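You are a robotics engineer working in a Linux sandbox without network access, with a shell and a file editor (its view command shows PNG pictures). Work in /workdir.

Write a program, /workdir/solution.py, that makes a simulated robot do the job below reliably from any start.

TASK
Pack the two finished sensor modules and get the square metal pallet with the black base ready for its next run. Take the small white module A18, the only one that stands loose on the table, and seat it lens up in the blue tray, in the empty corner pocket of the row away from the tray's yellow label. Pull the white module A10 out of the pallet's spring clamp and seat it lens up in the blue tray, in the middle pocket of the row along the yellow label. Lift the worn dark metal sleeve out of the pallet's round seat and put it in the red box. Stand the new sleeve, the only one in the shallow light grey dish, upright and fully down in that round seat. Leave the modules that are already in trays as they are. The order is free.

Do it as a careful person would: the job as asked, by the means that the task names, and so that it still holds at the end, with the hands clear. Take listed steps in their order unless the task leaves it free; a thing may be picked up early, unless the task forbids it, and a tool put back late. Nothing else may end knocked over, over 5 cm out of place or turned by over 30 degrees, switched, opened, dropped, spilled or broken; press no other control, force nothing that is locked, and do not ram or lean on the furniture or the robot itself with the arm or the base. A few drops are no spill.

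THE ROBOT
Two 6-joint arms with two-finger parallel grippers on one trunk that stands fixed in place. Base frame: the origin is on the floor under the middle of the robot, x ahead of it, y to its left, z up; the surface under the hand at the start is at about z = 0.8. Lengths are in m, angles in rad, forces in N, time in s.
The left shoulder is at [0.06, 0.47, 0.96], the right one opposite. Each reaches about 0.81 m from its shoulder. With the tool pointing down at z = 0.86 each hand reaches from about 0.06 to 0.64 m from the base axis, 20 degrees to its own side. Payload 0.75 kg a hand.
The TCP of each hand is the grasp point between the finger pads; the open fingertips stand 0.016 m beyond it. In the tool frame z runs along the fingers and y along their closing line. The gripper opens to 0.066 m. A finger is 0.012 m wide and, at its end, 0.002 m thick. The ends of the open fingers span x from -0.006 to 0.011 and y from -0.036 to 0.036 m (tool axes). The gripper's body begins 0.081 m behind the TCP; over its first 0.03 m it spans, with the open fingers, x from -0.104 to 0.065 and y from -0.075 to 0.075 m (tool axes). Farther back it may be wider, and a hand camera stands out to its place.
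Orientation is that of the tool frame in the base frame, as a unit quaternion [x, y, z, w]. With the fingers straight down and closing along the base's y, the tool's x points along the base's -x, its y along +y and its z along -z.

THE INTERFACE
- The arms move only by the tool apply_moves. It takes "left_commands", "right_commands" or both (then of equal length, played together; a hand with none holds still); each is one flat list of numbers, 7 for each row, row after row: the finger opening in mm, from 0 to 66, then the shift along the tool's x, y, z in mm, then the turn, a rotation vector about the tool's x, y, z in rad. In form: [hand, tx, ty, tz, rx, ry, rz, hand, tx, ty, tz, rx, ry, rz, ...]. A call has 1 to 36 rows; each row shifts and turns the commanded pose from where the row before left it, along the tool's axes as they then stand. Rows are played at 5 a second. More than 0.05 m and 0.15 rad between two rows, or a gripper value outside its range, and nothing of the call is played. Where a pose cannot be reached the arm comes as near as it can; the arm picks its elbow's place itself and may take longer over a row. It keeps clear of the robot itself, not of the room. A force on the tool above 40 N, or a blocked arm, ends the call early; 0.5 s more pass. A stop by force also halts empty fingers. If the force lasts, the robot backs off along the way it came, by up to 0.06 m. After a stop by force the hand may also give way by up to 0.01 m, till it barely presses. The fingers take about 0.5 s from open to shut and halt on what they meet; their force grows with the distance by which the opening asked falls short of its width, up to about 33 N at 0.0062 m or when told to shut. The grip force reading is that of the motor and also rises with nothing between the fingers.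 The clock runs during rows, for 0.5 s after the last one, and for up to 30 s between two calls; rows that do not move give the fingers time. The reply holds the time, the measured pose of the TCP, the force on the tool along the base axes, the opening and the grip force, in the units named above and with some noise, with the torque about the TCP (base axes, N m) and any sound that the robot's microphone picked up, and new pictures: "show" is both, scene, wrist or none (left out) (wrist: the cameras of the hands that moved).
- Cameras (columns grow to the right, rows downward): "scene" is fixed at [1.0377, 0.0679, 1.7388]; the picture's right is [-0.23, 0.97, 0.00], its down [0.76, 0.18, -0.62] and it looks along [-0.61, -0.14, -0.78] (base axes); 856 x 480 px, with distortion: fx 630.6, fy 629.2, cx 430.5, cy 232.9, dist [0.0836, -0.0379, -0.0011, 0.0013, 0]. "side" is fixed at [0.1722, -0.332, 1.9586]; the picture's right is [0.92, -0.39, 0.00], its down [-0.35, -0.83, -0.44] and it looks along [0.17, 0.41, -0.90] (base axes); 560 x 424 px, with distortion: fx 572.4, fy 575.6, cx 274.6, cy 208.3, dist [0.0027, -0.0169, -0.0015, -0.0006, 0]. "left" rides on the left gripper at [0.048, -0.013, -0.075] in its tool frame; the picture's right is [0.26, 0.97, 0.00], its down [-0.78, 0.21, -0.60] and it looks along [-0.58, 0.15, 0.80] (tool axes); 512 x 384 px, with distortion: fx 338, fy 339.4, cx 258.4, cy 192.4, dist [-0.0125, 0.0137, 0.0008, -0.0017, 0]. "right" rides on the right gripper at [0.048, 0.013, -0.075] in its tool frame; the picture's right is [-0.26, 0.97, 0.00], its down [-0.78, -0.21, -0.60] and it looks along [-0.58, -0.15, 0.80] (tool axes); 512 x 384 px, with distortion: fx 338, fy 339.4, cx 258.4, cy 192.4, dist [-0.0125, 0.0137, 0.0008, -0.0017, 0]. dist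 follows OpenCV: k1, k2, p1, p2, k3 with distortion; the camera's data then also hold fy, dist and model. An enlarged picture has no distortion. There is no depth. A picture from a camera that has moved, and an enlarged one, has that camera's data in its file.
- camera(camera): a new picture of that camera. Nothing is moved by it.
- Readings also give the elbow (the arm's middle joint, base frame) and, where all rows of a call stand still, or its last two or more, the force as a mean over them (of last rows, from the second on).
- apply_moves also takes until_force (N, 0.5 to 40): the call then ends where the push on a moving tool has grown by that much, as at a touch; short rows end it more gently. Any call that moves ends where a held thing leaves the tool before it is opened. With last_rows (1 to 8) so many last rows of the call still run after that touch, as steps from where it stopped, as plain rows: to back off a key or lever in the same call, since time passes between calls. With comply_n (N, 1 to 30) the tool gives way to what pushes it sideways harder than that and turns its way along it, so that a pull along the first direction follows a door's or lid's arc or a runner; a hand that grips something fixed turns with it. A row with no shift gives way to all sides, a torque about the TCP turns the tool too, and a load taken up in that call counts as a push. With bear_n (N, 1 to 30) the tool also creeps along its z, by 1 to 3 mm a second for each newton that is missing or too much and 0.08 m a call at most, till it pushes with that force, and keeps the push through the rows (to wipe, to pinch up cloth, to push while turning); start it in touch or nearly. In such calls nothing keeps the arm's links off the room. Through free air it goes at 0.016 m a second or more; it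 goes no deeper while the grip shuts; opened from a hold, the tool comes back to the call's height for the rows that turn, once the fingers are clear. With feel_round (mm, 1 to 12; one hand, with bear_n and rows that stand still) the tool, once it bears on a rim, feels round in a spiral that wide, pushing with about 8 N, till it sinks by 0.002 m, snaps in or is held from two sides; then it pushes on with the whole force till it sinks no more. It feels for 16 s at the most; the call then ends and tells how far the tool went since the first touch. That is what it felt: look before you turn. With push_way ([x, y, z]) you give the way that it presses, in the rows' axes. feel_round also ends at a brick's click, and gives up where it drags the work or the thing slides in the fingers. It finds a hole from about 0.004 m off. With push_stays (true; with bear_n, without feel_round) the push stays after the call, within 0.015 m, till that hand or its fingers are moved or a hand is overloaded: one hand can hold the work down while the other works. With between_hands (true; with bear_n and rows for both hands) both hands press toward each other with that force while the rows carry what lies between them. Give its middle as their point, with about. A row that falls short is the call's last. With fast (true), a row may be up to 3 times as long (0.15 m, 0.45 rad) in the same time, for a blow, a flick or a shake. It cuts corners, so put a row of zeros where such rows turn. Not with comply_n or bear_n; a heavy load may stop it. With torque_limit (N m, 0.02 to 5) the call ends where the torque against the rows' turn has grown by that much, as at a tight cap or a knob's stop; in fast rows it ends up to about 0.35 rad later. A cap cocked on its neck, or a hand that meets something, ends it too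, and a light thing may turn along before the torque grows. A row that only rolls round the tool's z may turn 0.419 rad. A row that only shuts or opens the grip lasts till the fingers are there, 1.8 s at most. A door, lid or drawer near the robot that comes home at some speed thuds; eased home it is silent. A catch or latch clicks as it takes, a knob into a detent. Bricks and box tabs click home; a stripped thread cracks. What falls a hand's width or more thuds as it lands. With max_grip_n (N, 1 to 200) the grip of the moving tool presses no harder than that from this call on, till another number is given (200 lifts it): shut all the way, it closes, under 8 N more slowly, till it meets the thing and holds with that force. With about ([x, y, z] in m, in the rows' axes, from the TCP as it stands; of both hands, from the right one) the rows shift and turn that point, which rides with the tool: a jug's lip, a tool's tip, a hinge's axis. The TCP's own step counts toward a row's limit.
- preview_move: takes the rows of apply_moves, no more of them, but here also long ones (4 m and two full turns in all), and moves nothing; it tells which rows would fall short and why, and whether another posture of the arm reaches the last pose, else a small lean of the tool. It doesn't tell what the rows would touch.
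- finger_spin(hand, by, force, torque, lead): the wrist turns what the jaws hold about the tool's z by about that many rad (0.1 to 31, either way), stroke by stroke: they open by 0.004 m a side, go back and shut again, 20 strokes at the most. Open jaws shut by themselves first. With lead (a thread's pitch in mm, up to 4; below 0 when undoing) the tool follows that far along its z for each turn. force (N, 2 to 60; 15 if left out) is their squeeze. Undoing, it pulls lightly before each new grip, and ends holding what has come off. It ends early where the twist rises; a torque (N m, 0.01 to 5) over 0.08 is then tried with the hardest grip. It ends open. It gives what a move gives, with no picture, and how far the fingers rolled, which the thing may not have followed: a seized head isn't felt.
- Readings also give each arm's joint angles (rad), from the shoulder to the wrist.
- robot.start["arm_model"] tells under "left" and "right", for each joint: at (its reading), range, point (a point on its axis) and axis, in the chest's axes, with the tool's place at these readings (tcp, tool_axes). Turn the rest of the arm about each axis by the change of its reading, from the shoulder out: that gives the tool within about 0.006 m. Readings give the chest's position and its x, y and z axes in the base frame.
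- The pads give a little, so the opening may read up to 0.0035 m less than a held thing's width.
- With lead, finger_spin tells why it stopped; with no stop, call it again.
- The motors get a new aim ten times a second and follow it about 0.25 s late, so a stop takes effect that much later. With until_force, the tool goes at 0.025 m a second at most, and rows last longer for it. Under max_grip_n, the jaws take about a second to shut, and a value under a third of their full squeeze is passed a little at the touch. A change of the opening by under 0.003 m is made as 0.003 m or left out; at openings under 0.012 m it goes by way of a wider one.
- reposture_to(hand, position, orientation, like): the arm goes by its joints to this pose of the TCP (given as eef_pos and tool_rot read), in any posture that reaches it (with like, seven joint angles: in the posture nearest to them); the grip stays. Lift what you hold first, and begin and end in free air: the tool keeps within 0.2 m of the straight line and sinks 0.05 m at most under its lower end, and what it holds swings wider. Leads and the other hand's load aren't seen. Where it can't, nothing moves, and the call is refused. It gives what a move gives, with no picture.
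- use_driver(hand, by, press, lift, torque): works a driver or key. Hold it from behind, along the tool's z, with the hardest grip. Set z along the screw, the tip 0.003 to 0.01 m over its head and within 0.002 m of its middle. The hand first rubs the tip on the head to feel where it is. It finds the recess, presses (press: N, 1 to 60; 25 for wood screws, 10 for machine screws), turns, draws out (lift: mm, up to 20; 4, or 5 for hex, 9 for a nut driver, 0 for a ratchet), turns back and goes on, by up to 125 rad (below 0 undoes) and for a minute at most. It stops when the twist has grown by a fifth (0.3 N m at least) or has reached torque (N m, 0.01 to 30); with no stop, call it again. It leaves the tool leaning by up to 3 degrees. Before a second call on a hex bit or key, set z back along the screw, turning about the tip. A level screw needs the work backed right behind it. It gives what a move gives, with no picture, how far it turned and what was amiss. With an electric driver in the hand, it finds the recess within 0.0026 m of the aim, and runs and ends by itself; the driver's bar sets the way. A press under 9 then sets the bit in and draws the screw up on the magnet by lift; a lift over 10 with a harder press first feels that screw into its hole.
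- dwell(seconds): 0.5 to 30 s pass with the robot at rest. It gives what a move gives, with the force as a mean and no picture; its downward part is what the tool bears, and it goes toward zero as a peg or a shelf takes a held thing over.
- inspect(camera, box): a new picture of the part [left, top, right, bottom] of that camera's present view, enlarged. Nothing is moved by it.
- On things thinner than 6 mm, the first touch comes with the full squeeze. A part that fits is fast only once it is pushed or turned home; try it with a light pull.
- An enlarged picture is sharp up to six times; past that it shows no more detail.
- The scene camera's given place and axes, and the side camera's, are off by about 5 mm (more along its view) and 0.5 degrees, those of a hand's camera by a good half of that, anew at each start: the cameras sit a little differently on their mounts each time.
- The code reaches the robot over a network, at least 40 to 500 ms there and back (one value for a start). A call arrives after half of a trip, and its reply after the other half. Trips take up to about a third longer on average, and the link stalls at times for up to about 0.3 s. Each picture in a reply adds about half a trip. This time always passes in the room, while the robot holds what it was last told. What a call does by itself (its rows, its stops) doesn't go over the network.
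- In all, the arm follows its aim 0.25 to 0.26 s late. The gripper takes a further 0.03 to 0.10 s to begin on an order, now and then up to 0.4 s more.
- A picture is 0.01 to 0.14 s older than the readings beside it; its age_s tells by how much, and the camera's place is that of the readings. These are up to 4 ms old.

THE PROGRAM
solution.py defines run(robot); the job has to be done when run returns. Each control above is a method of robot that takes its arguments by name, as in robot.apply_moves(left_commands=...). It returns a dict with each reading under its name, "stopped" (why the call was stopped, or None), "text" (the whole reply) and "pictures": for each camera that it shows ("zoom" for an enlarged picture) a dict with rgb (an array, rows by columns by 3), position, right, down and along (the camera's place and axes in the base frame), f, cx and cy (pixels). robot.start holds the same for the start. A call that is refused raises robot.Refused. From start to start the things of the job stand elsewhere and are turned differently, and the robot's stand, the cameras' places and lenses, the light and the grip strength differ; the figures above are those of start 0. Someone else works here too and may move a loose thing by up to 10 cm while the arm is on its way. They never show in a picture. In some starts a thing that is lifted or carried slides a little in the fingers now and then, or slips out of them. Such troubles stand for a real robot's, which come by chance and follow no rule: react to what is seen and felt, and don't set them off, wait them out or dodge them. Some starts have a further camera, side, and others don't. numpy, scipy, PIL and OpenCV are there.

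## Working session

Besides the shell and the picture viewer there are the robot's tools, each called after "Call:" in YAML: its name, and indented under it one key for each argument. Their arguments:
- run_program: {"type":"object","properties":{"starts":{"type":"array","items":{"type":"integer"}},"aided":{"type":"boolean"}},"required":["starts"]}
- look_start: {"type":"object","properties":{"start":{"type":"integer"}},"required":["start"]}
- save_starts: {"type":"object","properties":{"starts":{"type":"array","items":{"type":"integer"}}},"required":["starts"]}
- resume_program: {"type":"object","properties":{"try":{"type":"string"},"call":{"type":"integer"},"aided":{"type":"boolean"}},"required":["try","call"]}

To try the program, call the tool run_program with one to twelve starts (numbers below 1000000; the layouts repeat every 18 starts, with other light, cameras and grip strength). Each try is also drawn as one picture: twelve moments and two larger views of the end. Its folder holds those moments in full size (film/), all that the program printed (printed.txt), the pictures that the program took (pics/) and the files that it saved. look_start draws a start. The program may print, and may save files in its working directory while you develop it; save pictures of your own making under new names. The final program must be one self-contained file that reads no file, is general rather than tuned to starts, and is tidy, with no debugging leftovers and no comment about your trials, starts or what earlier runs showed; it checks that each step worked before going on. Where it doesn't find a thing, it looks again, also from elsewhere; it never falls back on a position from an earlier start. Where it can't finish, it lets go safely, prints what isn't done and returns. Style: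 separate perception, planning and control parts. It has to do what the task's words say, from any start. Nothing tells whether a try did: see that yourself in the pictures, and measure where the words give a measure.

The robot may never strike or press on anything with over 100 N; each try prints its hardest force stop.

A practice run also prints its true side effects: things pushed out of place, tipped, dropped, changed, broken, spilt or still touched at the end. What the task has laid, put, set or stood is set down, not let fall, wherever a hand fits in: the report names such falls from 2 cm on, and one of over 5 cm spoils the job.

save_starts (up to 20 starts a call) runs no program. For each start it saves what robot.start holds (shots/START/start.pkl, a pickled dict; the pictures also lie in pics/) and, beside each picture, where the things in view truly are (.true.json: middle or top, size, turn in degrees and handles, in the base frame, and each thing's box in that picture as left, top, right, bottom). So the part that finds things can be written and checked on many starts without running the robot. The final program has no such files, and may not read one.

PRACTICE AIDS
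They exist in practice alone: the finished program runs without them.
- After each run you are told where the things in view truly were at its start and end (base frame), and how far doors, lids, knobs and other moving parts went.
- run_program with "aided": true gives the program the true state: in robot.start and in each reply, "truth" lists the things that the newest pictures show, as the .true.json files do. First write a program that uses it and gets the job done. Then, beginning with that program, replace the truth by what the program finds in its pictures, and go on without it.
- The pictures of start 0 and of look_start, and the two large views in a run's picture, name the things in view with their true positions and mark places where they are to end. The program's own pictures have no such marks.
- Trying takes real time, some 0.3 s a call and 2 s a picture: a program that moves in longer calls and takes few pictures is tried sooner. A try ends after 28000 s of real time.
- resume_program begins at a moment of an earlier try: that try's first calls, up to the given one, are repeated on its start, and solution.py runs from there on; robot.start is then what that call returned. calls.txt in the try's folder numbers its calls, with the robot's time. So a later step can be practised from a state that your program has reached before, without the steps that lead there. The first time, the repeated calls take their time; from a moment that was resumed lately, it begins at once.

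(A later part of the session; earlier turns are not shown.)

```bash
cd /workdir && cat src/p6_planning.py
```

```text
# ======================================================================== planning

class Trouble(Exception):
    """A step did not come out as it should."""


class Impasse(Trouble):
    """Trying again would not help."""


class Lost(Trouble):
    """A thing is not where it was."""

    def __init__(self, name):
        super().__init__(f"{name} is not where it was")
        self.name = name


class Place:
    """Where a thing is to stand: a pose on a host, or on the table, with a rim of some height round it."""

    def __init__(self, host, stance, rim=0.0, leeway=5 * MM):
        self.host, self.stance, self.rim, self.leeway = host, stance, rim, leeway

    def pose(self, world):
        return world[self.host] @ self.stance if self.host else self.stance

    def holds(self, world, name):
        """Whether a thing stands here, upright and fully down."""
        T = inverse(self.pose(world)) @ world[name]
        return (np.linalg.norm(T[:2, 3]) < self.leeway + 1.5 * MM and abs(T[2, 3]) < 2 * MM
                and angle_between(T[:3, 2], EZ) < 4 * DEG)

    def turned(self, angle):
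        return Place(self.host, self.stance @ standing(0, 0, angle, 0), self.rim, self.leeway)


class Tub(Place):
    """A place where a thing may lie in any way."""

    def __init__(self, host):
        super().__init__(host, pose(FLOORS[host] * EZ), leeway=12 * MM)

    def holds(self, world, name):
        return world.hosts[name] == self.host


class Aim:
    """Where to aim within a rim, given the offsets at which a thing did not go in."""

    def __init__(self, leeway, sight):
        line = np.linspace(-4 * MM, 4 * MM, 21)
        self.leeway, self.errors = leeway, np.array(list(itertools.product(line, line)))
        along = self.errors @ unit(sight[:2])
        self.odds = np.exp(-0.5 * (((self.errors ** 2).sum(axis=1) - 0.7 * along ** 2) / (0.7 * MM) ** 2))

    def _fits(self, offsets):
        excess = np.linalg.norm(offsets[..., None, :] + self.errors, axis=-1) - self.leeway
        return 1 / (1 + np.exp(excess / (0.2 * MM)))

    def best(self):
        return np.append(self.errors[(self._fits(self.errors) @ self.odds).argmax()], 0)

    def failed(self, offset):
        self.odds *= 1.02 - self._fits(offset[:2])


class Grasp:
    """An arm, the pose of its tool in a thing's frame, and the thing's width between the fingers.

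    Its `roughness` is a cost, for fingers that do not lie flat on the sides of a module's body.
    """

    def __init__(self, side, T, width, roughness=0.0):
        self.side, self.pose, self.width, self.roughness = side, T, width, roughness

    def turned(self, angle):
        return Grasp(self.side, standing(0, 0, angle, 0) @ self.pose, self.width, self.roughness)


def grasps_from(ways, overreach=0):
    """Grasps by either arm at every tilt, for ways given as turn, lowest point (mm), width (mm) and roughness.

    A tilted pad reaches past that point by the overreach, so that a thin round part cannot squirt out.
    """
    grasps = []
    for side, (turn, lowest, width, roughness), tilt in itertools.product(SIDES, ways, np.arange(-60, 61, 5) * DEG):
        R = rot(turn * EZ) @ rot(tilt * EY) @ POINTING_DOWN
        tip = (lowest + overreach * R[:, 2] * (1, 1, 0) + 5 * abs(math.sin(tilt)) * EZ) * MM
        grasps.append(Grasp(side, pose(tip - R @ TIP, R), width * MM, roughness))
    return grasps


def module_grasps():
    """A module is taken by its body, whose sides the fingers may meet askew, or by its lens tube."""
    body, tube = [], []
    for flip in (0, math.pi):
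        for turn, width, most in ((flip, 22, 36), (flip + math.pi / 2, 34, 12)):
            body += [(turn + askew, (0, 0, 5.7), width / math.cos(askew) + 10 * abs(askew), abs(askew) / (8 * DEG))
                     for askew in np.arange(-most, most + 1, 12) * DEG]
        tube += [(FLEX + flip + askew * DEG, (LENS, 0, 19), 9.6, 4 + abs(askew) / 12) for askew in (-12, 0, 12)]
    return grasps_from(body) + grasps_from(tube, overreach=5)


MODULE_GRASPS, SLEEVE_GRASPS = module_grasps(), grasps_from([(0, (0, 0, 10), 14.6, 0)])
# A pinch on the lens tube from any side may catch the flex cable, and so is not fit to carry a module high.
PINCHES = [pinch for overreach, roughness in ((5, 1), (1, 5)) for pinch in grasps_from(
    [(FLEX + turn, (LENS, 0, 19.5), 14.6, roughness + 3 * math.sin(turn) ** 2) for turn in np.arange(0, 360, 10) * DEG],
    overreach)]


def backed(T, distance):
    return T @ pose(-distance * EZ)


def surface_points(solids, spacing):
    points = []
    for solid in solids:
        for corners in solid.corners[ConvexHull(solid.corners).simplices]:
            n = math.ceil(1.5 * np.linalg.norm(corners - np.roll(corners, 1, axis=0), axis=1).max() / spacing)
            points.append(np.array([(i, j, n - i - j) for i in range(n + 1) for j in range(n + 1 - i)]) @ corners / n)
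    points = np.vstack(points)
    spaced = points[np.unique(np.round(points / spacing), axis=0, return_index=True)[1]]
    return np.vstack([spaced] + [solid.corners for solid in solids])


FINGER_POINTS = np.vstack([surface_points(finger_solids(0)[:1], 4 * MM), surface_points(finger_solids(0)[1:2], 9 * MM)])
PALM_POINTS = {side: surface_points(palm_solids(side), 14 * MM) for side in SIDES}


class Room:
    """Tells how freely one arm stands among the things."""

    def __init__(self, world, side, opening, solids, but=None, caution=1.0, stroke=0.0):
        self.world, self.side, self.solids = world, side, [PLATFORM] + solids
        self.bounds = np.array([(solid.corners.min(axis=0), solid.corners.max(axis=0)) for solid in self.solids])
        tip = FINGER_POINTS[FINGER_POINTS[:, 2] > TIP[2] - 5 * MM]
        finger = np.vstack([FINGER_POINTS, tip - stroke / 4 * EY]) + opening / 2 * EY
        self.points = np.vstack([finger, finger * (1, -1, 1), PALM_POINTS[side]])
        hand = world.hands[side]
        if hand.held and hand.held != but:
            self.points = np.vstack([self.points, apply(hand.hold, world.kinds[hand.held].corners)])
        self.depths = np.maximum(TIP[2] - self.points[:, 2], 0)
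        self.margins = np.r_[0.4 * MM + caution * 0.05 * self.depths, np.full(8, 0.06)]
        self.at_tips = np.r_[self.depths < 12 * MM, np.zeros(8, bool)]

    def slack(self, q):
        """Spare room at the fingertips and at the rest of the arm, and the room above unknown things."""
        _, fore, tool = self.world.frames(self.side, q)
        points = np.vstack([apply(tool, self.points), apply(fore, np.linspace(0, FOREARM, 8)[:, None] * EZ)])
        heights = points[:, 2] - TABLE
        distances = heights.copy()
        near = ((self.bounds[:, 0] < points.max(axis=0) + 0.1) & (self.bounds[:, 1] > points.min(axis=0) - 0.1)).all(axis=1)
        for index in np.flatnonzero(near):
            close = points[:, 2] - self.margins < self.bounds[index, 1, 2] + 0.04
            distances[close] = np.minimum(distances[close], self.solids[index].distance(points[close]))
        distances -= self.margins
        unknown = self.world.clutter.at(self.world.clutter.heights, points)
        return (distances[self.at_tips].min(), distances[~self.at_tips].min(),
                np.where(unknown > 0, heights - unknown, 1).min())

    def hides(self, eye, point):
        return any(solid.hides(eye, point[None], 0)[0] for solid in self.solids)

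    def crowding(self, q, wanted):
        """From 0, with the wanted room all round, to 1 where the arm is about to touch something."""
        tips, rest, above = self.slack(q)
        return max(0, 1 - min(tips, rest) / wanted, min(0.7, 0.6 - above / 0.025))


def in_reach(q):
    return within_limits(q, 0.08) & (q[..., 2] > STRAIGHT_ELBOW + 0.36)


def strain(q):
    """What it costs to stand with the elbow nearly straight or the wrist far turned."""
    stretch = np.maximum(0.8 + STRAIGHT_ELBOW - q[..., 2], 0)
    twisted, rolled = np.abs(q[..., 3]), np.abs(q[..., 5])
    return ((stretch / 0.18) ** 2 + 0.5 * np.maximum(twisted - 0.5, 0)
            + 0.02 * rolled ** 2 + (np.maximum(rolled - 2.6, 0) / 0.2) ** 2)


def between(corners, step):
    """Joint angles along straight stretches between the corners, at most `step` apart."""
    return np.vstack([corners[0]] + [np.linspace(a, b, math.ceil(np.abs(b - a).max() / step + 1e-9) + 1)[1:]
                                     for a, b in zip(corners, corners[1:])])


class Planner:
    """Chooses grasps, places to put a thing down on the way, viewpoints and routes."""

    BACK, LIFT, SPREAD, DETOUR = 0.05, 0.035, 13 * MM, 6.0

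    def __init__(self, world):
        self.world = world
        self.random = np.random.default_rng(0)
        self.failures, self.intent = {side: [] for side in SIDES}, None

    def intend(self, side, T):
        self.intent = side, T

    def failed(self):
        """Notes that the work at the intended tool pose went wrong, so that others are preferred from now on."""
        if self.intent:
            self.failures[self.intent[0]].append(self.intent[1])
        self.intent = None

    def _awkwardness(self, side, T):
        """What it costs to work at tool poses of any array shape, leaving the things aside."""
        q = self.world.joints_for(side, np.stack([T, backed(T, self.BACK), shifted(T, self.LIFT * EZ)]))
        tilt = np.arccos(np.clip(-T[..., 2, 2], -1, 1))
        sight = unit(TIP - self.world.hands[side].mount[:3, 3])
        grazing = np.arccos(np.clip(-T[..., 2, :3] @ sight, -1, 1))
        cost = ((tilt / (28 * DEG)) ** 2 + (np.maximum(grazing - 45 * DEG, 0) / (25 * DEG)) ** 2 + strain(q).max(axis=0)
                + 0.02 * (q[0, ..., 5] - self.world.hands[side].joints[5]) ** 2)
        for failure in self.failures[side]:
            D = inverse(failure) @ T
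            cost += 2.5 * (np.linalg.norm(D[..., :3, 3], axis=-1) < 0.03) * (np.trace(D, axis1=-2, axis2=-1) > 3.8)
        return np.where(in_reach(q).all(axis=0) & (tilt < 63 * DEG) & (np.abs(T[..., 2, 1]) < 0.3), cost, np.inf)

    def _tightness(self, room, place, grasp):
        """What it costs to work with a grasp at a place, for the things that stand round it or hide it."""
        T = place @ grasp.pose
        poses = np.stack([T, backed(T, 0.4 * self.BACK), backed(T, self.BACK), shifted(T, self.LIFT * EZ)])
        least = np.full(3, np.inf)
        for q in self.world.joints_for(room.side, poses):
            least = np.minimum(least, room.slack(q))
            if least[1] < 0 or least[0] < -1.5 * MM:
                return np.inf
        tips, rest, above = least
        eye = apply(T, self.world.hands[room.side].mount[:3, 3])
        return (max(-tips, 0) / MM + 3 * max(1 - rest / (9 * MM), 0) ** 2 + min(max(0.005 - above, 0) / 0.005, 5)
                + 8 * room.hides(eye, apply(place, 0.01 * EZ)))

    def _rooms(self, name, caution):
        """Gives, for a grasp of a thing, the room that its arm has with the fingers open."""
        rooms = functools.cache(lambda side, width: Room(
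            self.world, side, width + self.SPREAD, self.world.hulls(name), name, caution, self.SPREAD))
        return lambda grasp: rooms(grasp.side, grasp.width)

    def _easiest(self, T, grasps, rooms, most):
        """For each arm, the easiest of the grasps that can take a thing at T."""
        found = []
        for side in SIDES:
            own = [grasp for grasp in grasps if grasp.side == side]
            costs = self._awkwardness(side, T @ np.array([grasp.pose for grasp in own])) + [g.roughness for g in own]
            easiest = (own[index] for index in np.argsort(costs)[:np.isfinite(costs).sum()])
            found += itertools.islice((grasp for grasp in easiest if self._tightness(rooms(grasp), T, grasp) < 8), most)
        return found

    def _free_spots(self, name, turns):
        """Places on the bare table, well away from the things but no nearer to its edges than they are."""
        world, clutter = self.world, self.world.clutter
        corners = {other: apply(world[other], world.kinds[other].corners) for other in world.lying_about()}
        feet = np.vstack([points[points[:, 2] < TABLE + 0.01, :2] for points in corners.values()])
        ground = ConvexHull(np.vstack([feet, feet * (0, 1) + (feet[:, 0].min() + 0.02, 0)]))
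        free = cv2.erode(np.uint8(clutter.bare), np.ones((7, 7))).astype(bool)[::3, ::3]
        spots = np.c_[clutter.places[::3, ::3][free], np.full(free.sum(), TABLE + 2 * MM)]
        spots = spots[(spots[:, :2] @ ground.equations[:, :2].T + ground.equations[:, 2]).max(axis=1) < 0]
        for other in set(corners) - {name}:
            for solid in world.kinds[other].hull:
                spots = spots[solid.moved(world[other]).distance(spots) > 0.04]
        places = [Place(None, standing(x, y)) for x, y, _ in thinned(spots, 36)] + [Place("pallet", PALLET_TOP)]
        return [place.turned(turn) for place in places for turn in turns]

    def refuge(self, side):
        """The easiest free place for what a hand holds."""
        world, hand = self.world, self.world.hands[side]
        grasp = Grasp(side, inverse(hand.hold), hand.opening)
        room = self._rooms(hand.held, 1.0)(grasp)
        places = self._free_spots(hand.held, np.arange(0, 360, 15) * DEG)
        poses = np.array([place.pose(world) for place in places])
        costs = self._awkwardness(side, poses @ grasp.pose)
        for index in np.argsort(costs)[:np.isfinite(costs).sum()]:
            if self._tightness(room, poses[index], grasp) < 8:
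                return places[index]
        return Place(*world.rests[hand.held])

    def _cheapest(self, costs, known, tightness):
        """The first two legs of the cheapest way from place 0 to place 1, straight or with one stop; or None.

        A leg is a grasp, a place and a turn. Costs that are not `known` get their tightness added as needed.
        """
        while True:
            best = costs.min(axis=2)
            there, onward = best[:, :1] + best, best + best[:, 1:2] + self.DETOUR
            onward[:, 1] = 0
            totals = there.min(axis=0) + onward.min(axis=0)
            stop = 1 + totals[1:].argmin()
            if not np.isfinite(totals[stop]):
                return None
            first, second = there[:, stop].argmin(), onward[:, stop].argmin()
            legs = [(first, 0), (first, stop)] + [(second, stop), (second, 1)] * int(stop > 1)
            legs = [(g, p, costs[g, p].argmin()) for g, p in legs]
            if all(known[leg] for leg in legs):
                return legs[:2]
            for leg in legs:
                if not known[leg]:
                    costs[leg], known[leg] = costs[leg] + tightness(*leg), True

    def carriage(self, name, goal):
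        """The next grasp for a thing, and where to put it with that: at the goal, or where it can be taken anew."""
        return self._carriage(name, goal, 1.0) or self._carriage(name, goal, 0.3)

    def _carriage(self, name, goal, caution):
        world, kind, rooms = self.world, self.world.kinds[name], self._rooms(name, caution)
        grasps = [grasp for grasp in (MODULE_GRASPS if kind is MODULE else SLEEVE_GRASPS) if not grasp.roughness]
        holder = world.holder(name)
        if holder:
            grasps.insert(0, Grasp(holder.side, inverse(holder.hold), holder.opening))
        elif kind is MODULE and (caution < 1 or not world.hosts[name]):
            grasps += self._easiest(world[name], [grasp for grasp in MODULE_GRASPS if grasp.roughness], rooms, 25)
        places = [Place(None, world[name]), goal]
        places += self._free_spots(name, np.arange(0, 360, 30) * DEG if kind.period else [0])
        if kind.period:
            turns = np.array([(0, math.pi * (place is goal)) for place in places])
        else:
            turns = np.tile(np.arange(0, 360, 15) * DEG, (len(places), 1))
        poses = np.array([[place.turned(turn).pose(world) for turn in row] for place, row in zip(places, turns)])
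        costs = np.full((len(grasps),) + turns.shape, np.inf)
        for grasp, row in zip(grasps, costs):
            row[:2] = self._awkwardness(grasp.side, poses[:2] @ grasp.pose) + grasp.roughness
            if np.isfinite(row).any() or holder and grasp is grasps[0]:
                row[2:] = self._awkwardness(grasp.side, poses[2:] @ grasp.pose)
        costs[:, 1] *= 2.5 if goal.leeway < 3 * MM else 1
        known = np.zeros(costs.shape, bool)
        if holder:
            costs[1:, 0], costs[0, 0], known[0, 0] = np.inf, 0, True
        legs = self._cheapest(costs, known, lambda g, p, t: self._tightness(rooms(grasps[g]), poses[p, t], grasps[g]))
        if legs is None:
            return None
        taken, put = turns[legs[0][1:]], turns[legs[1][1:]]
        return grasps[legs[0][0]].turned(taken), places[legs[1][1]].turned(put - taken)

    def _free_shifts(self, name):
        """Short straight ways over the table along which a module touches nothing."""
        world = self.world
        start, solids = world[name][:3, 3] + 2 * MM * EZ, world.hulls(name)
        for length, angle in itertools.product((0.025, 0.05, 0.075, 0.1), np.arange(0, 360, 20) * DEG):
            shift = rot(angle * EZ) @ EX * length
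            way = start + np.linspace(0, 1, 11)[:, None] * shift
            gaps = np.min([solid.distance(way) for solid in solids], axis=0)
            if (gaps.min() > min(0.028, gaps[0] - 0.5 * MM) and gaps[-1] > 0.03
                    and world.clutter.at(world.clutter.heights, way[5:]).max() < 0.005):
                yield shift

    def haul(self, name):
        """A pinch for a module that no grasp reaches, and the tool's pose where it has come within reach; or None."""
        return self._haul(name, 1.0) or self._haul(name, 0.3)

    def _haul(self, name, caution):
        T, rooms = self.world[name], self._rooms(name, caution)
        pinches = self._easiest(T, PINCHES, rooms, 6)
        grasps, count = pinches + [grasp for grasp in MODULE_GRASPS if not grasp.roughness], len(pinches)
        poses = np.array([T, T] + [shifted(T, shift) @ standing(0, 0, turn, 0) for shift in self._free_shifts(name)
                                   for turn in np.arange(-40, 41, 20) * DEG])
        costs = np.array([self._awkwardness(g.side, poses @ g.pose) + g.roughness for g in grasps])[..., None]
        known = np.zeros(costs.shape, bool)
        costs[:count, 1], costs[count:, 0], costs[count:, 1], known[count:, 1] = np.inf, np.inf, 0, True

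        def tightness(g, p, _):
            passed = [T @ twist(difference(T, poses[p]) * share) for share in ((0.5, 1) if g < count else (1,))]
            return max(self._tightness(rooms(grasps[g]), place, grasps[g]) for place in passed)

        legs = self._cheapest(costs, known, tightness)
        return legs and (grasps[legs[0][0]], poses[legs[1][1]] @ grasps[legs[0][0]].pose)

    def room(self, side):
        world = self.world
        return Room(world, side, world.hands[side].opening, world.hulls() + world.arm_solids(SIDES[side == "left"]))

    def roomiest(self, side, poses, costs, wanted):
        """The joints for the cheapest of these tool poses, counting in how crowded they are."""
        room, best = self.room(side), (np.inf, None)
        joints = self.world.joints_for(side, np.array(poses))
        costs = costs + strain(joints)
        for index in np.argsort(costs):
            if costs[index] < best[0] and in_reach(joints[index]):
                crowding = room.crowding(joints[index], wanted)
                if crowding < 1 and costs[index] + 5 * crowding < best[0]:
                    best = costs[index] + 5 * crowding, joints[index]
        if best[1] is None:
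            raise Trouble(f"no free place for the {side} hand")
        return best[1]

    def standoff(self, side, T):
        """Joints for a pose near T that leaves room for what is not yet known and keeps the work in view."""
        shifts = np.array(list(itertools.product(*[np.arange(-3, 4) * 0.012] * 2, (0, 0.012, 0.03))))
        costs = np.linalg.norm(shifts, axis=1) / 0.02 + np.maximum(-shifts @ T[:3, 0], 0) / 0.008
        return self.roomiest(side, [shifted(T, shift) for shift in shifts], costs, 0.022)

    def viewpoint(self, side, point, distance):
        """Joints at which the hand's camera has a free view of a point."""
        hand = self.world.hands[side]
        sight = hand.mount[:3, :3] @ unit([0, -0.2, 1])
        outward = unit((point - SHOULDER[side]) * (1, 1, 0))
        room = self.room(side)
        poses, costs = [], []
        for yaw, tilt, scale in itertools.product(np.arange(12) * 30 * DEG, np.arange(4) * 15 * DEG, (1, 1.3, 1.7)):
            R = rot(tilt * np.cross(outward, EZ)) @ rot(yaw * EZ) @ POINTING_DOWN
            eye = point - scale * distance * R @ sight
            if not room.hides(eye, point + 0.03 * EZ):
                poses.append(pose(eye - R @ hand.mount[:3, 3], R))
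                travel = np.abs(self.world.joints_for(side, poses[-1]) - hand.joints).max()
                costs.append((angle_between(R @ sight, -EZ) / (35 * DEG)) ** 2 + 3 * (scale - 1) + 0.3 * travel)
        if not poses:
            raise Trouble("no free view")
        return self.roomiest(side, poses, costs, 0.04)

    def _detours(self, side, start, end):
        def aside(share, up, inward):
            T = self.world.tool(side, start + share * (end - start))
            toward = unit((SHOULDER[side] - T[:3, 3]) * (1, 1, 0))
            return np.clip(self.world.joints_for(side, shifted(T, up * EZ + inward * toward)), LOWEST + 0.1, HIGHEST - 0.1)

        yield [start, end]
        for up, inward in itertools.product((0.015, 0.035, 0.06, 0.1, 0.16), (0, 0.04, 0.1, 0.18)):
            for shares in ((0.5,), (0,), (1,), (0, 1), (0.2, 0.8)):
                yield [start] + [aside(share, up, inward) for share in shares] + [end]

    def _scatter(self, start, end):
        for _ in range(150):
            sway = self.random.normal(size=(2, 6)) * (0.3, 0.3, 0.4, 0.15, 0.3, 0.3) * self.random.uniform(0.2, 1)
            yield [start, *np.clip(np.array([start, end]) + sway, LOWEST + 0.1, HIGHEST - 0.1), end]

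    def route(self, side, end):
        """Corners, as joint angles, of a short way to the end that keeps clear of everything."""
        room, start = self.room(side), self.world.hands[side].joints
        ends = [room.crowding(q, 0.025) for q in (start, end)]

        def length(corners):
            tips = self.world.tool(side, between(corners, 0.3))[:, :3, 3]
            return np.linalg.norm(np.diff(tips, axis=0), axis=1).sum() + 0.02 * np.abs(np.diff(corners, axis=0)).sum()

        best = (np.inf, None)
        for candidates in (self._detours(side, start, end), self._scatter(start, end)):
            for cost, corners in sorted(((length(corners), corners) for corners in candidates), key=lambda pair: pair[0]):
                if cost >= best[0]:
                    break
                path = between(corners, 0.04)
                for q in path[self.random.permutation(len(path))]:
                    crowding = room.crowding(q, 0.025)
                    allowed = max(0.85, *(at - 2 * np.abs(q - near).max() + 0.05 for at, near in zip(ends, (start, end))))
                    cost += np.inf if crowding > allowed else 0.12 * crowding ** 2
                    if cost >= best[0]:
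                        break
                else:
                    best = cost, corners
            if best[1] is not None:
                return best[1]
        raise Trouble(f"no free way for the {side} arm")
```

```bash
cd /workdir && cat src/p7_control.py
```

```text
# ======================================================================== control

class Play:
    """Learns how far short of their commands the soft joints of an arm come to rest.

    A Kalman filter over: the error of the commanded pose as it is kept track of (6), the sag of each
    joint (6), its friction against the way it went (6), and how the shoulder's two grow with the reach.
    """

    def __init__(self, side):
        self.side = side
        self.state = np.r_[np.zeros(6), (0, -5, -1, 0, 0, 0), (1.5, 17, 6, 1.5, 2.5, 2), -20, 25] * 1e-3
        self.covariance = np.diag(np.r_[np.zeros(6), (1, 6, 4, 1.5, 3, 1.5), (0.7, 4, 2, 0.7, 1, 1), 25, 20] * 1e-3) ** 2

    def lose_track(self, q, shift, turn):
        A = adjoint(forward(self.side, q))
        self.covariance[:6], self.covariance[:, :6] = 0, 0
        self.covariance[:6, :6] = A @ spread(shift, turn) @ A.T

    def _terms(self, q, ways):
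        reach = np.linalg.norm((apply(forward(self.side, q), -HAND * EZ) - SHOULDER[self.side])[:2])
        return np.c_[np.eye(6), np.diag(ways), np.outer(np.eye(6)[1], (reach - 0.4) * np.array([1, ways[1]]))]

    def command_for(self, q, ways):
        return q + self._terms(q, ways) @ self.state[6:]

    def learn(self, q, miss, ways, travel):
        """Takes in how far the joints missed; gives the correction of the commanded pose."""
        drift = (0.15 + min(travel, 1)) * np.array([0.5, 2.5, 1.5, 0.5, 1, 0.5]) * 1e-3
        self.covariance += np.diag(np.r_[np.zeros(6), drift, drift, 0, 0] ** 2)
        to_joints = np.linalg.inv(jacobian(self.side, q))
        H = np.c_[-to_joints @ adjoint(inverse(forward(self.side, q))), self._terms(q, ways)]
        noise = to_joints @ spread(0.4 * MM, 0.003) @ to_joints.T
        moving = np.array([0.7, 2, 1.5, 1, 1, 1]) * 1e-3 * (1 + 3 * min(travel, 0.7))
        noise += np.diag(np.where(ways, moving, self.state[12:18] + 0.002) ** 2)
        gain = self.covariance @ H.T @ np.linalg.inv(H @ self.covariance @ H.T + noise)
        self.covariance -= gain @ H @ self.covariance
        self.state += gain @ miss
        self.state[12:18] = np.maximum(self.state[12:18], 0)
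        correction, self.state[:6] = twist(self.state[:6]), 0
        return correction


class Arm:
    """Drives one arm to wanted joint readings."""

    WIDEST, MOST_ROWS = 0.066, 36

    def __init__(self, robot, world, side):
        self.robot, self.world, self.side, self.hand = robot, world, side, world.hands[side]
        self.command, self.opening = self.hand.joints.copy(), self.WIDEST
        self.play = Play(side)
        self.play.lose_track(self.command, 8 * MM, 0.025)

    def _rows(self, commands):
        """Rows that lead through these joint commands, each with the command that it ends on."""
        rows, last = [], self.command
        for command in commands:
            whole = difference(forward(self.side, last), forward(self.side, command))
            count = 1 + int(max(np.linalg.norm(whole[:3]) / 0.045, np.linalg.norm(whole[3:]) / 0.135))
            stops = np.linspace(last, command, count + 1)
            poses = forward(self.side, stops)
            for A, B, stop in zip(poses, poses[1:], stops[1:]):
                step = difference(A, B)
                rows.append(([self.opening / MM, *(step[:3] / MM), *step[3:]], stop))
            last = command
        return rows

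    def _play(self, commands, show):
        rows = self._rows(commands)
        while rows:
            batch, rows = rows[:self.MOST_ROWS], rows[self.MOST_ROWS:]
            numbers = [float(number) for row, _ in batch for number in row]
            try:
                reply = self.robot.apply_moves(**{self.side + "_commands": numbers},
                                               show="wrist" if show and not rows else "none")
            except self.robot.Refused as refusal:
                raise Trouble(f"a move was refused ({refusal})") from refusal
            self.world.take_reading(reply)
            self.command = batch[-1][1]
            if reply["stopped"] or "out of reach" in reply["text"]:
                self.command = self.hand.joints.copy()
                self.play.lose_track(self.command, 5 * MM, 0.015)
                raise Trouble(f"the {self.side} arm did not get there ({reply['stopped'] or 'out of reach'})")
        return self.world.view(self.side, reply["pictures"][self.side]) if show else None

    def follow(self, path, show=True, free=True):
        """Goes through the joint readings of the path, a row for each; gives the hand's view at the end."""
        start = last = self.hand.joints
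        commands, ways = [], np.zeros(6)
        for q in path:
            moved = np.abs(q - last) > 0.0008
            ways, last = np.where(moved, np.sign(q - last), ways), np.where(moved, q, last)
            commands.append(self.play.command_for(last, ways))
        view = self._play(commands + commands[-1:] * 5 + [self.play.command_for(last, 0.3 * ways)], show)
        if free:
            correction = self.play.learn(last, last - self.hand.joints, ways, np.abs(last - start).max())
            self.command = joints_for(self.side, correction @ forward(self.side, self.command))
        return view

    def glide(self, *poses, pace=10 * MM, show=True, free=True):
        """Takes the tool along straight lines to where it truly is at these poses."""
        path = []
        for start, end in zip((self.world.tool(self.side),) + poses, poses):
            step = difference(start, end)
            count = 1 + int(max(np.linalg.norm(step[:3]) / pace, np.linalg.norm(step[3:]) / 0.06))
            shares = np.sin(np.arange(1, count + 1) / count * math.pi / 2)
            path += [start @ twist(share * step) for share in shares] + [end] * 2 * (end is not poses[-1])
        path = self.world.joints_for(self.side, np.array(path))
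        if not within_limits(path).all():
            raise Trouble(f"the {self.side} arm cannot reach that far")
        return self.follow(path, show, free)

    def travel(self, corners, show=True):
        """Goes by straight stretches of its joints, easing in and out of each."""
        path = []
        for a, b in zip(corners, corners[1:]):
            tips = forward(self.side, np.linspace(a, b, 6))[:, :3, 3]
            length = np.linalg.norm(np.diff(tips, axis=0), axis=1).sum()
            count = 2 + int(max(length / 0.025, np.linalg.norm(b - a) / 0.09))
            shares = np.arange(1, count + 1) / count
            path.extend(a + np.outer(shares - 0.1 * np.sin(2 * math.pi * shares), b - a))
        return self.follow(path, show)

    def grip(self, opening, show=False):
        self.opening = min(opening, self.WIDEST)
        return self._play([self.command] * 2, show)


class Scout:
    """Takes pictures, and finds the things in them."""

    AREA = (0.2, 0.78), (-0.5, 0.58)

    def __init__(self, robot, world):
        self.robot, self.world = robot, world

    def look(self, camera):
        return self.world.view(camera, self.robot.camera(camera=camera)["pictures"][camera])

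    def close_up(self, view, points):
        """An enlarged picture of the part of a view that holds the points; None if it does not hold them."""
        pixels, depth = view.project(points)
        middle = (pixels.min(axis=0) + pixels.max(axis=0)) / 2
        if depth.min() < 0.02 or not view.inside(middle, -10):
            return None
        size = view.size * np.clip(((np.ptp(pixels, axis=0) + 24) / view.size).max(), 1 / 6, 1)
        corner = np.clip(middle - size / 2, 0, view.size - size)
        reply = self.robot.inspect(camera=view.camera, box=[int(n) for n in (*corner, *(corner + size))])
        return self.world.view(view.camera, reply["pictures"]["zoom"])

    def study(self, view, but=None):
        """Learns from the large things that a view shows well."""
        world = self.world
        shares = {name: world.in_sight(view, name) for name in LARGE if name in world and name != but}
        for name in sorted(shares, key=shares.get, reverse=True):
            if shares[name] > 0.35:
                world.unsettle(name, 0.5 * MM, 0.3 * DEG)
                world.observe(view, name, least=World.CLEAR)

    def misses(self, view, name, share):
        """Whether a close look does not show a thing, though that share of it should be in sight."""
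        world = self.world
        close = self.close_up(view, apply(world[name], world.kinds[name].corners))
        world.unsettle(name, 0.5 * MM, 0.5 * DEG)
        return close is not None and world.in_sight(close, name) > share and not world.observe(close, name)

    def find_large(self, view, name):
        world, kind = self.world, LARGE[name]
        area = [(at - 0.12, at + 0.12) for at in world[name][:2, 3]] if name in world.lost else self.AREA
        world.aim(view)
        for fit in search(view, kind, *area)[:4]:
            if fit.evidence < 0.1 or not has_colours(view, kind.shape, fit.pose):
                continue
            T = standing(*fit.pose[:2, 3], yaw_of(fit.pose))
            close = self.close_up(view, apply(T, kind.sought.corners)) or view
            _, seen, _ = world.try_pose(close, kind, T, resting(T, 4 * MM, 4 * DEG))
            if seen.evidence > kind.proof:
                world.enter(name, kind, T, resting(T, 0.015, 5 * DEG))
                world.observe(close, name, least=0.1)
                return True
        return False

    def find_at(self, view, name, host, stance):
        """Looks whether a small thing stands at a given place."""
        world, kind = self.world, SMALL[name]
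        T = world[host] @ stance if host else stance
        close = self.close_up(view, apply(T, kind.corners))
        if close is None or world.ground(T[:3, 3]) != host:
            return False
        ties = {host: adjoint(inverse(stance))} if host else {name: np.eye(6)}
        if world.try_pose(close, kind, T, resting(T, 2 * MM, 5 * DEG), ties)[1].evidence < kind.proof:
            return False
        world.enter(name, kind, T, resting(T, 2 * MM, 5 * DEG), host)
        world.observe(close, name)
        return True

    def find_around(self, view, name, around, reach, host=None):
        """Looks closely for a small thing that stands within reach of a point, on a host or on the table."""
        world, kind, level = self.world, SMALL[name], TABLE + FLOORS[host]
        spans = [(middle - reach, middle + reach) for middle in around[:2]]
        close = self.close_up(view, np.array(list(itertools.product(*(spans + np.array([-0.02, 0.02])), (level, level + 0.03)))))
        if close is None:
            return False
        others = [world[other][:2, 3] for other in world.lying_about() if other not in LARGE]
        for fit in search(close, kind, *spans, stances=[pose(FLOORS[host] * EZ)], count=6):
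            T = standing(*fit.pose[:2, 3], yaw_of(fit.pose), level)
            if (fit.evidence > kind.proof and world.ground(T[:3, 3]) == host
                    and all(np.linalg.norm(T[:2, 3] - other) > 0.012 for other in others)):
                world.enter(name, kind, T, resting(T, 0.01, 5 * DEG), host)
                world.observe(close, name)
                return True
        return False

    def find_loose(self, view, name):
        """Looks for a small thing at the dark spots on the open table, preferring those near where it was."""
        self.world.aim(view)
        spots, strengths = dark_spots(view, *self.AREA)
        if not len(spots):
            return False
        bare = bare_around(view, bare_table(view), spots)
        merits = np.minimum(strengths, 0.6) * bare ** 2
        if name in self.world.lost:
            merits /= 1 + (np.linalg.norm(spots - self.world[name][:2, 3], axis=1) / 0.12) ** 4
        return any(bare[index] > 0.4 and self.find_around(view, name, spots[index], 0.018)
                   for index in np.argsort(-merits)[:7])

    def find(self, view, name):
        """Looks for a thing in a view: where it last stood, on the things near there, then on the open table."""
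        world = self.world
        if name in LARGE:
            return self.find_large(view, name)
        if name in world.rests and self.find_at(view, name, *world.rests[name]):
            return True
        hosts = ["dish"] if name == "new" else []
        if name in world.lost:
            hosts = [host for host in FLOORS if host in world
                     and np.linalg.norm((world[host] - world[name])[:2, 3]) < world.kinds[host].radius + 0.05]
        return (any(self.find_around(view, name, world[host][:3, 3], 0.7 * world.kinds[host].radius, host)
                    for host in hosts if host in world)
                or (name == "A18" or name in world.lost) and self.find_loose(view, name))

    def find_in_pockets(self, view):
        """Which of the tray's pockets the view shows filled (True) or empty (False)."""
        world, found = self.world, {}
        close = self.close_up(view, apply(world["tray"], TRAY.corners))
        if close is None or not world.observe(close, "tray", least=0.25):
            return found
        for pocket, stance in POCKETS.items():
            world.aim(close, but=pocket)
            poses = [world["tray"] @ stance @ standing(0, 0, turn, 0) for turn in (0, math.pi)]
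            fit = max((locate(close, MODULE.shape, Fit(T, resting(T, MM, 2 * DEG))) for T in poses),
                      key=lambda fit: fit.evidence)
            if fit.share > 0.5 and fit.count > 60:
                found[pocket] = fit.score > 0.25
                if found[pocket]:
                    T = min(poses, key=lambda T: np.linalg.norm(difference(T, fit.pose)))
                    world.enter(pocket, MODULE, T, resting(T, MM, 2 * DEG), "tray")
        return found
```

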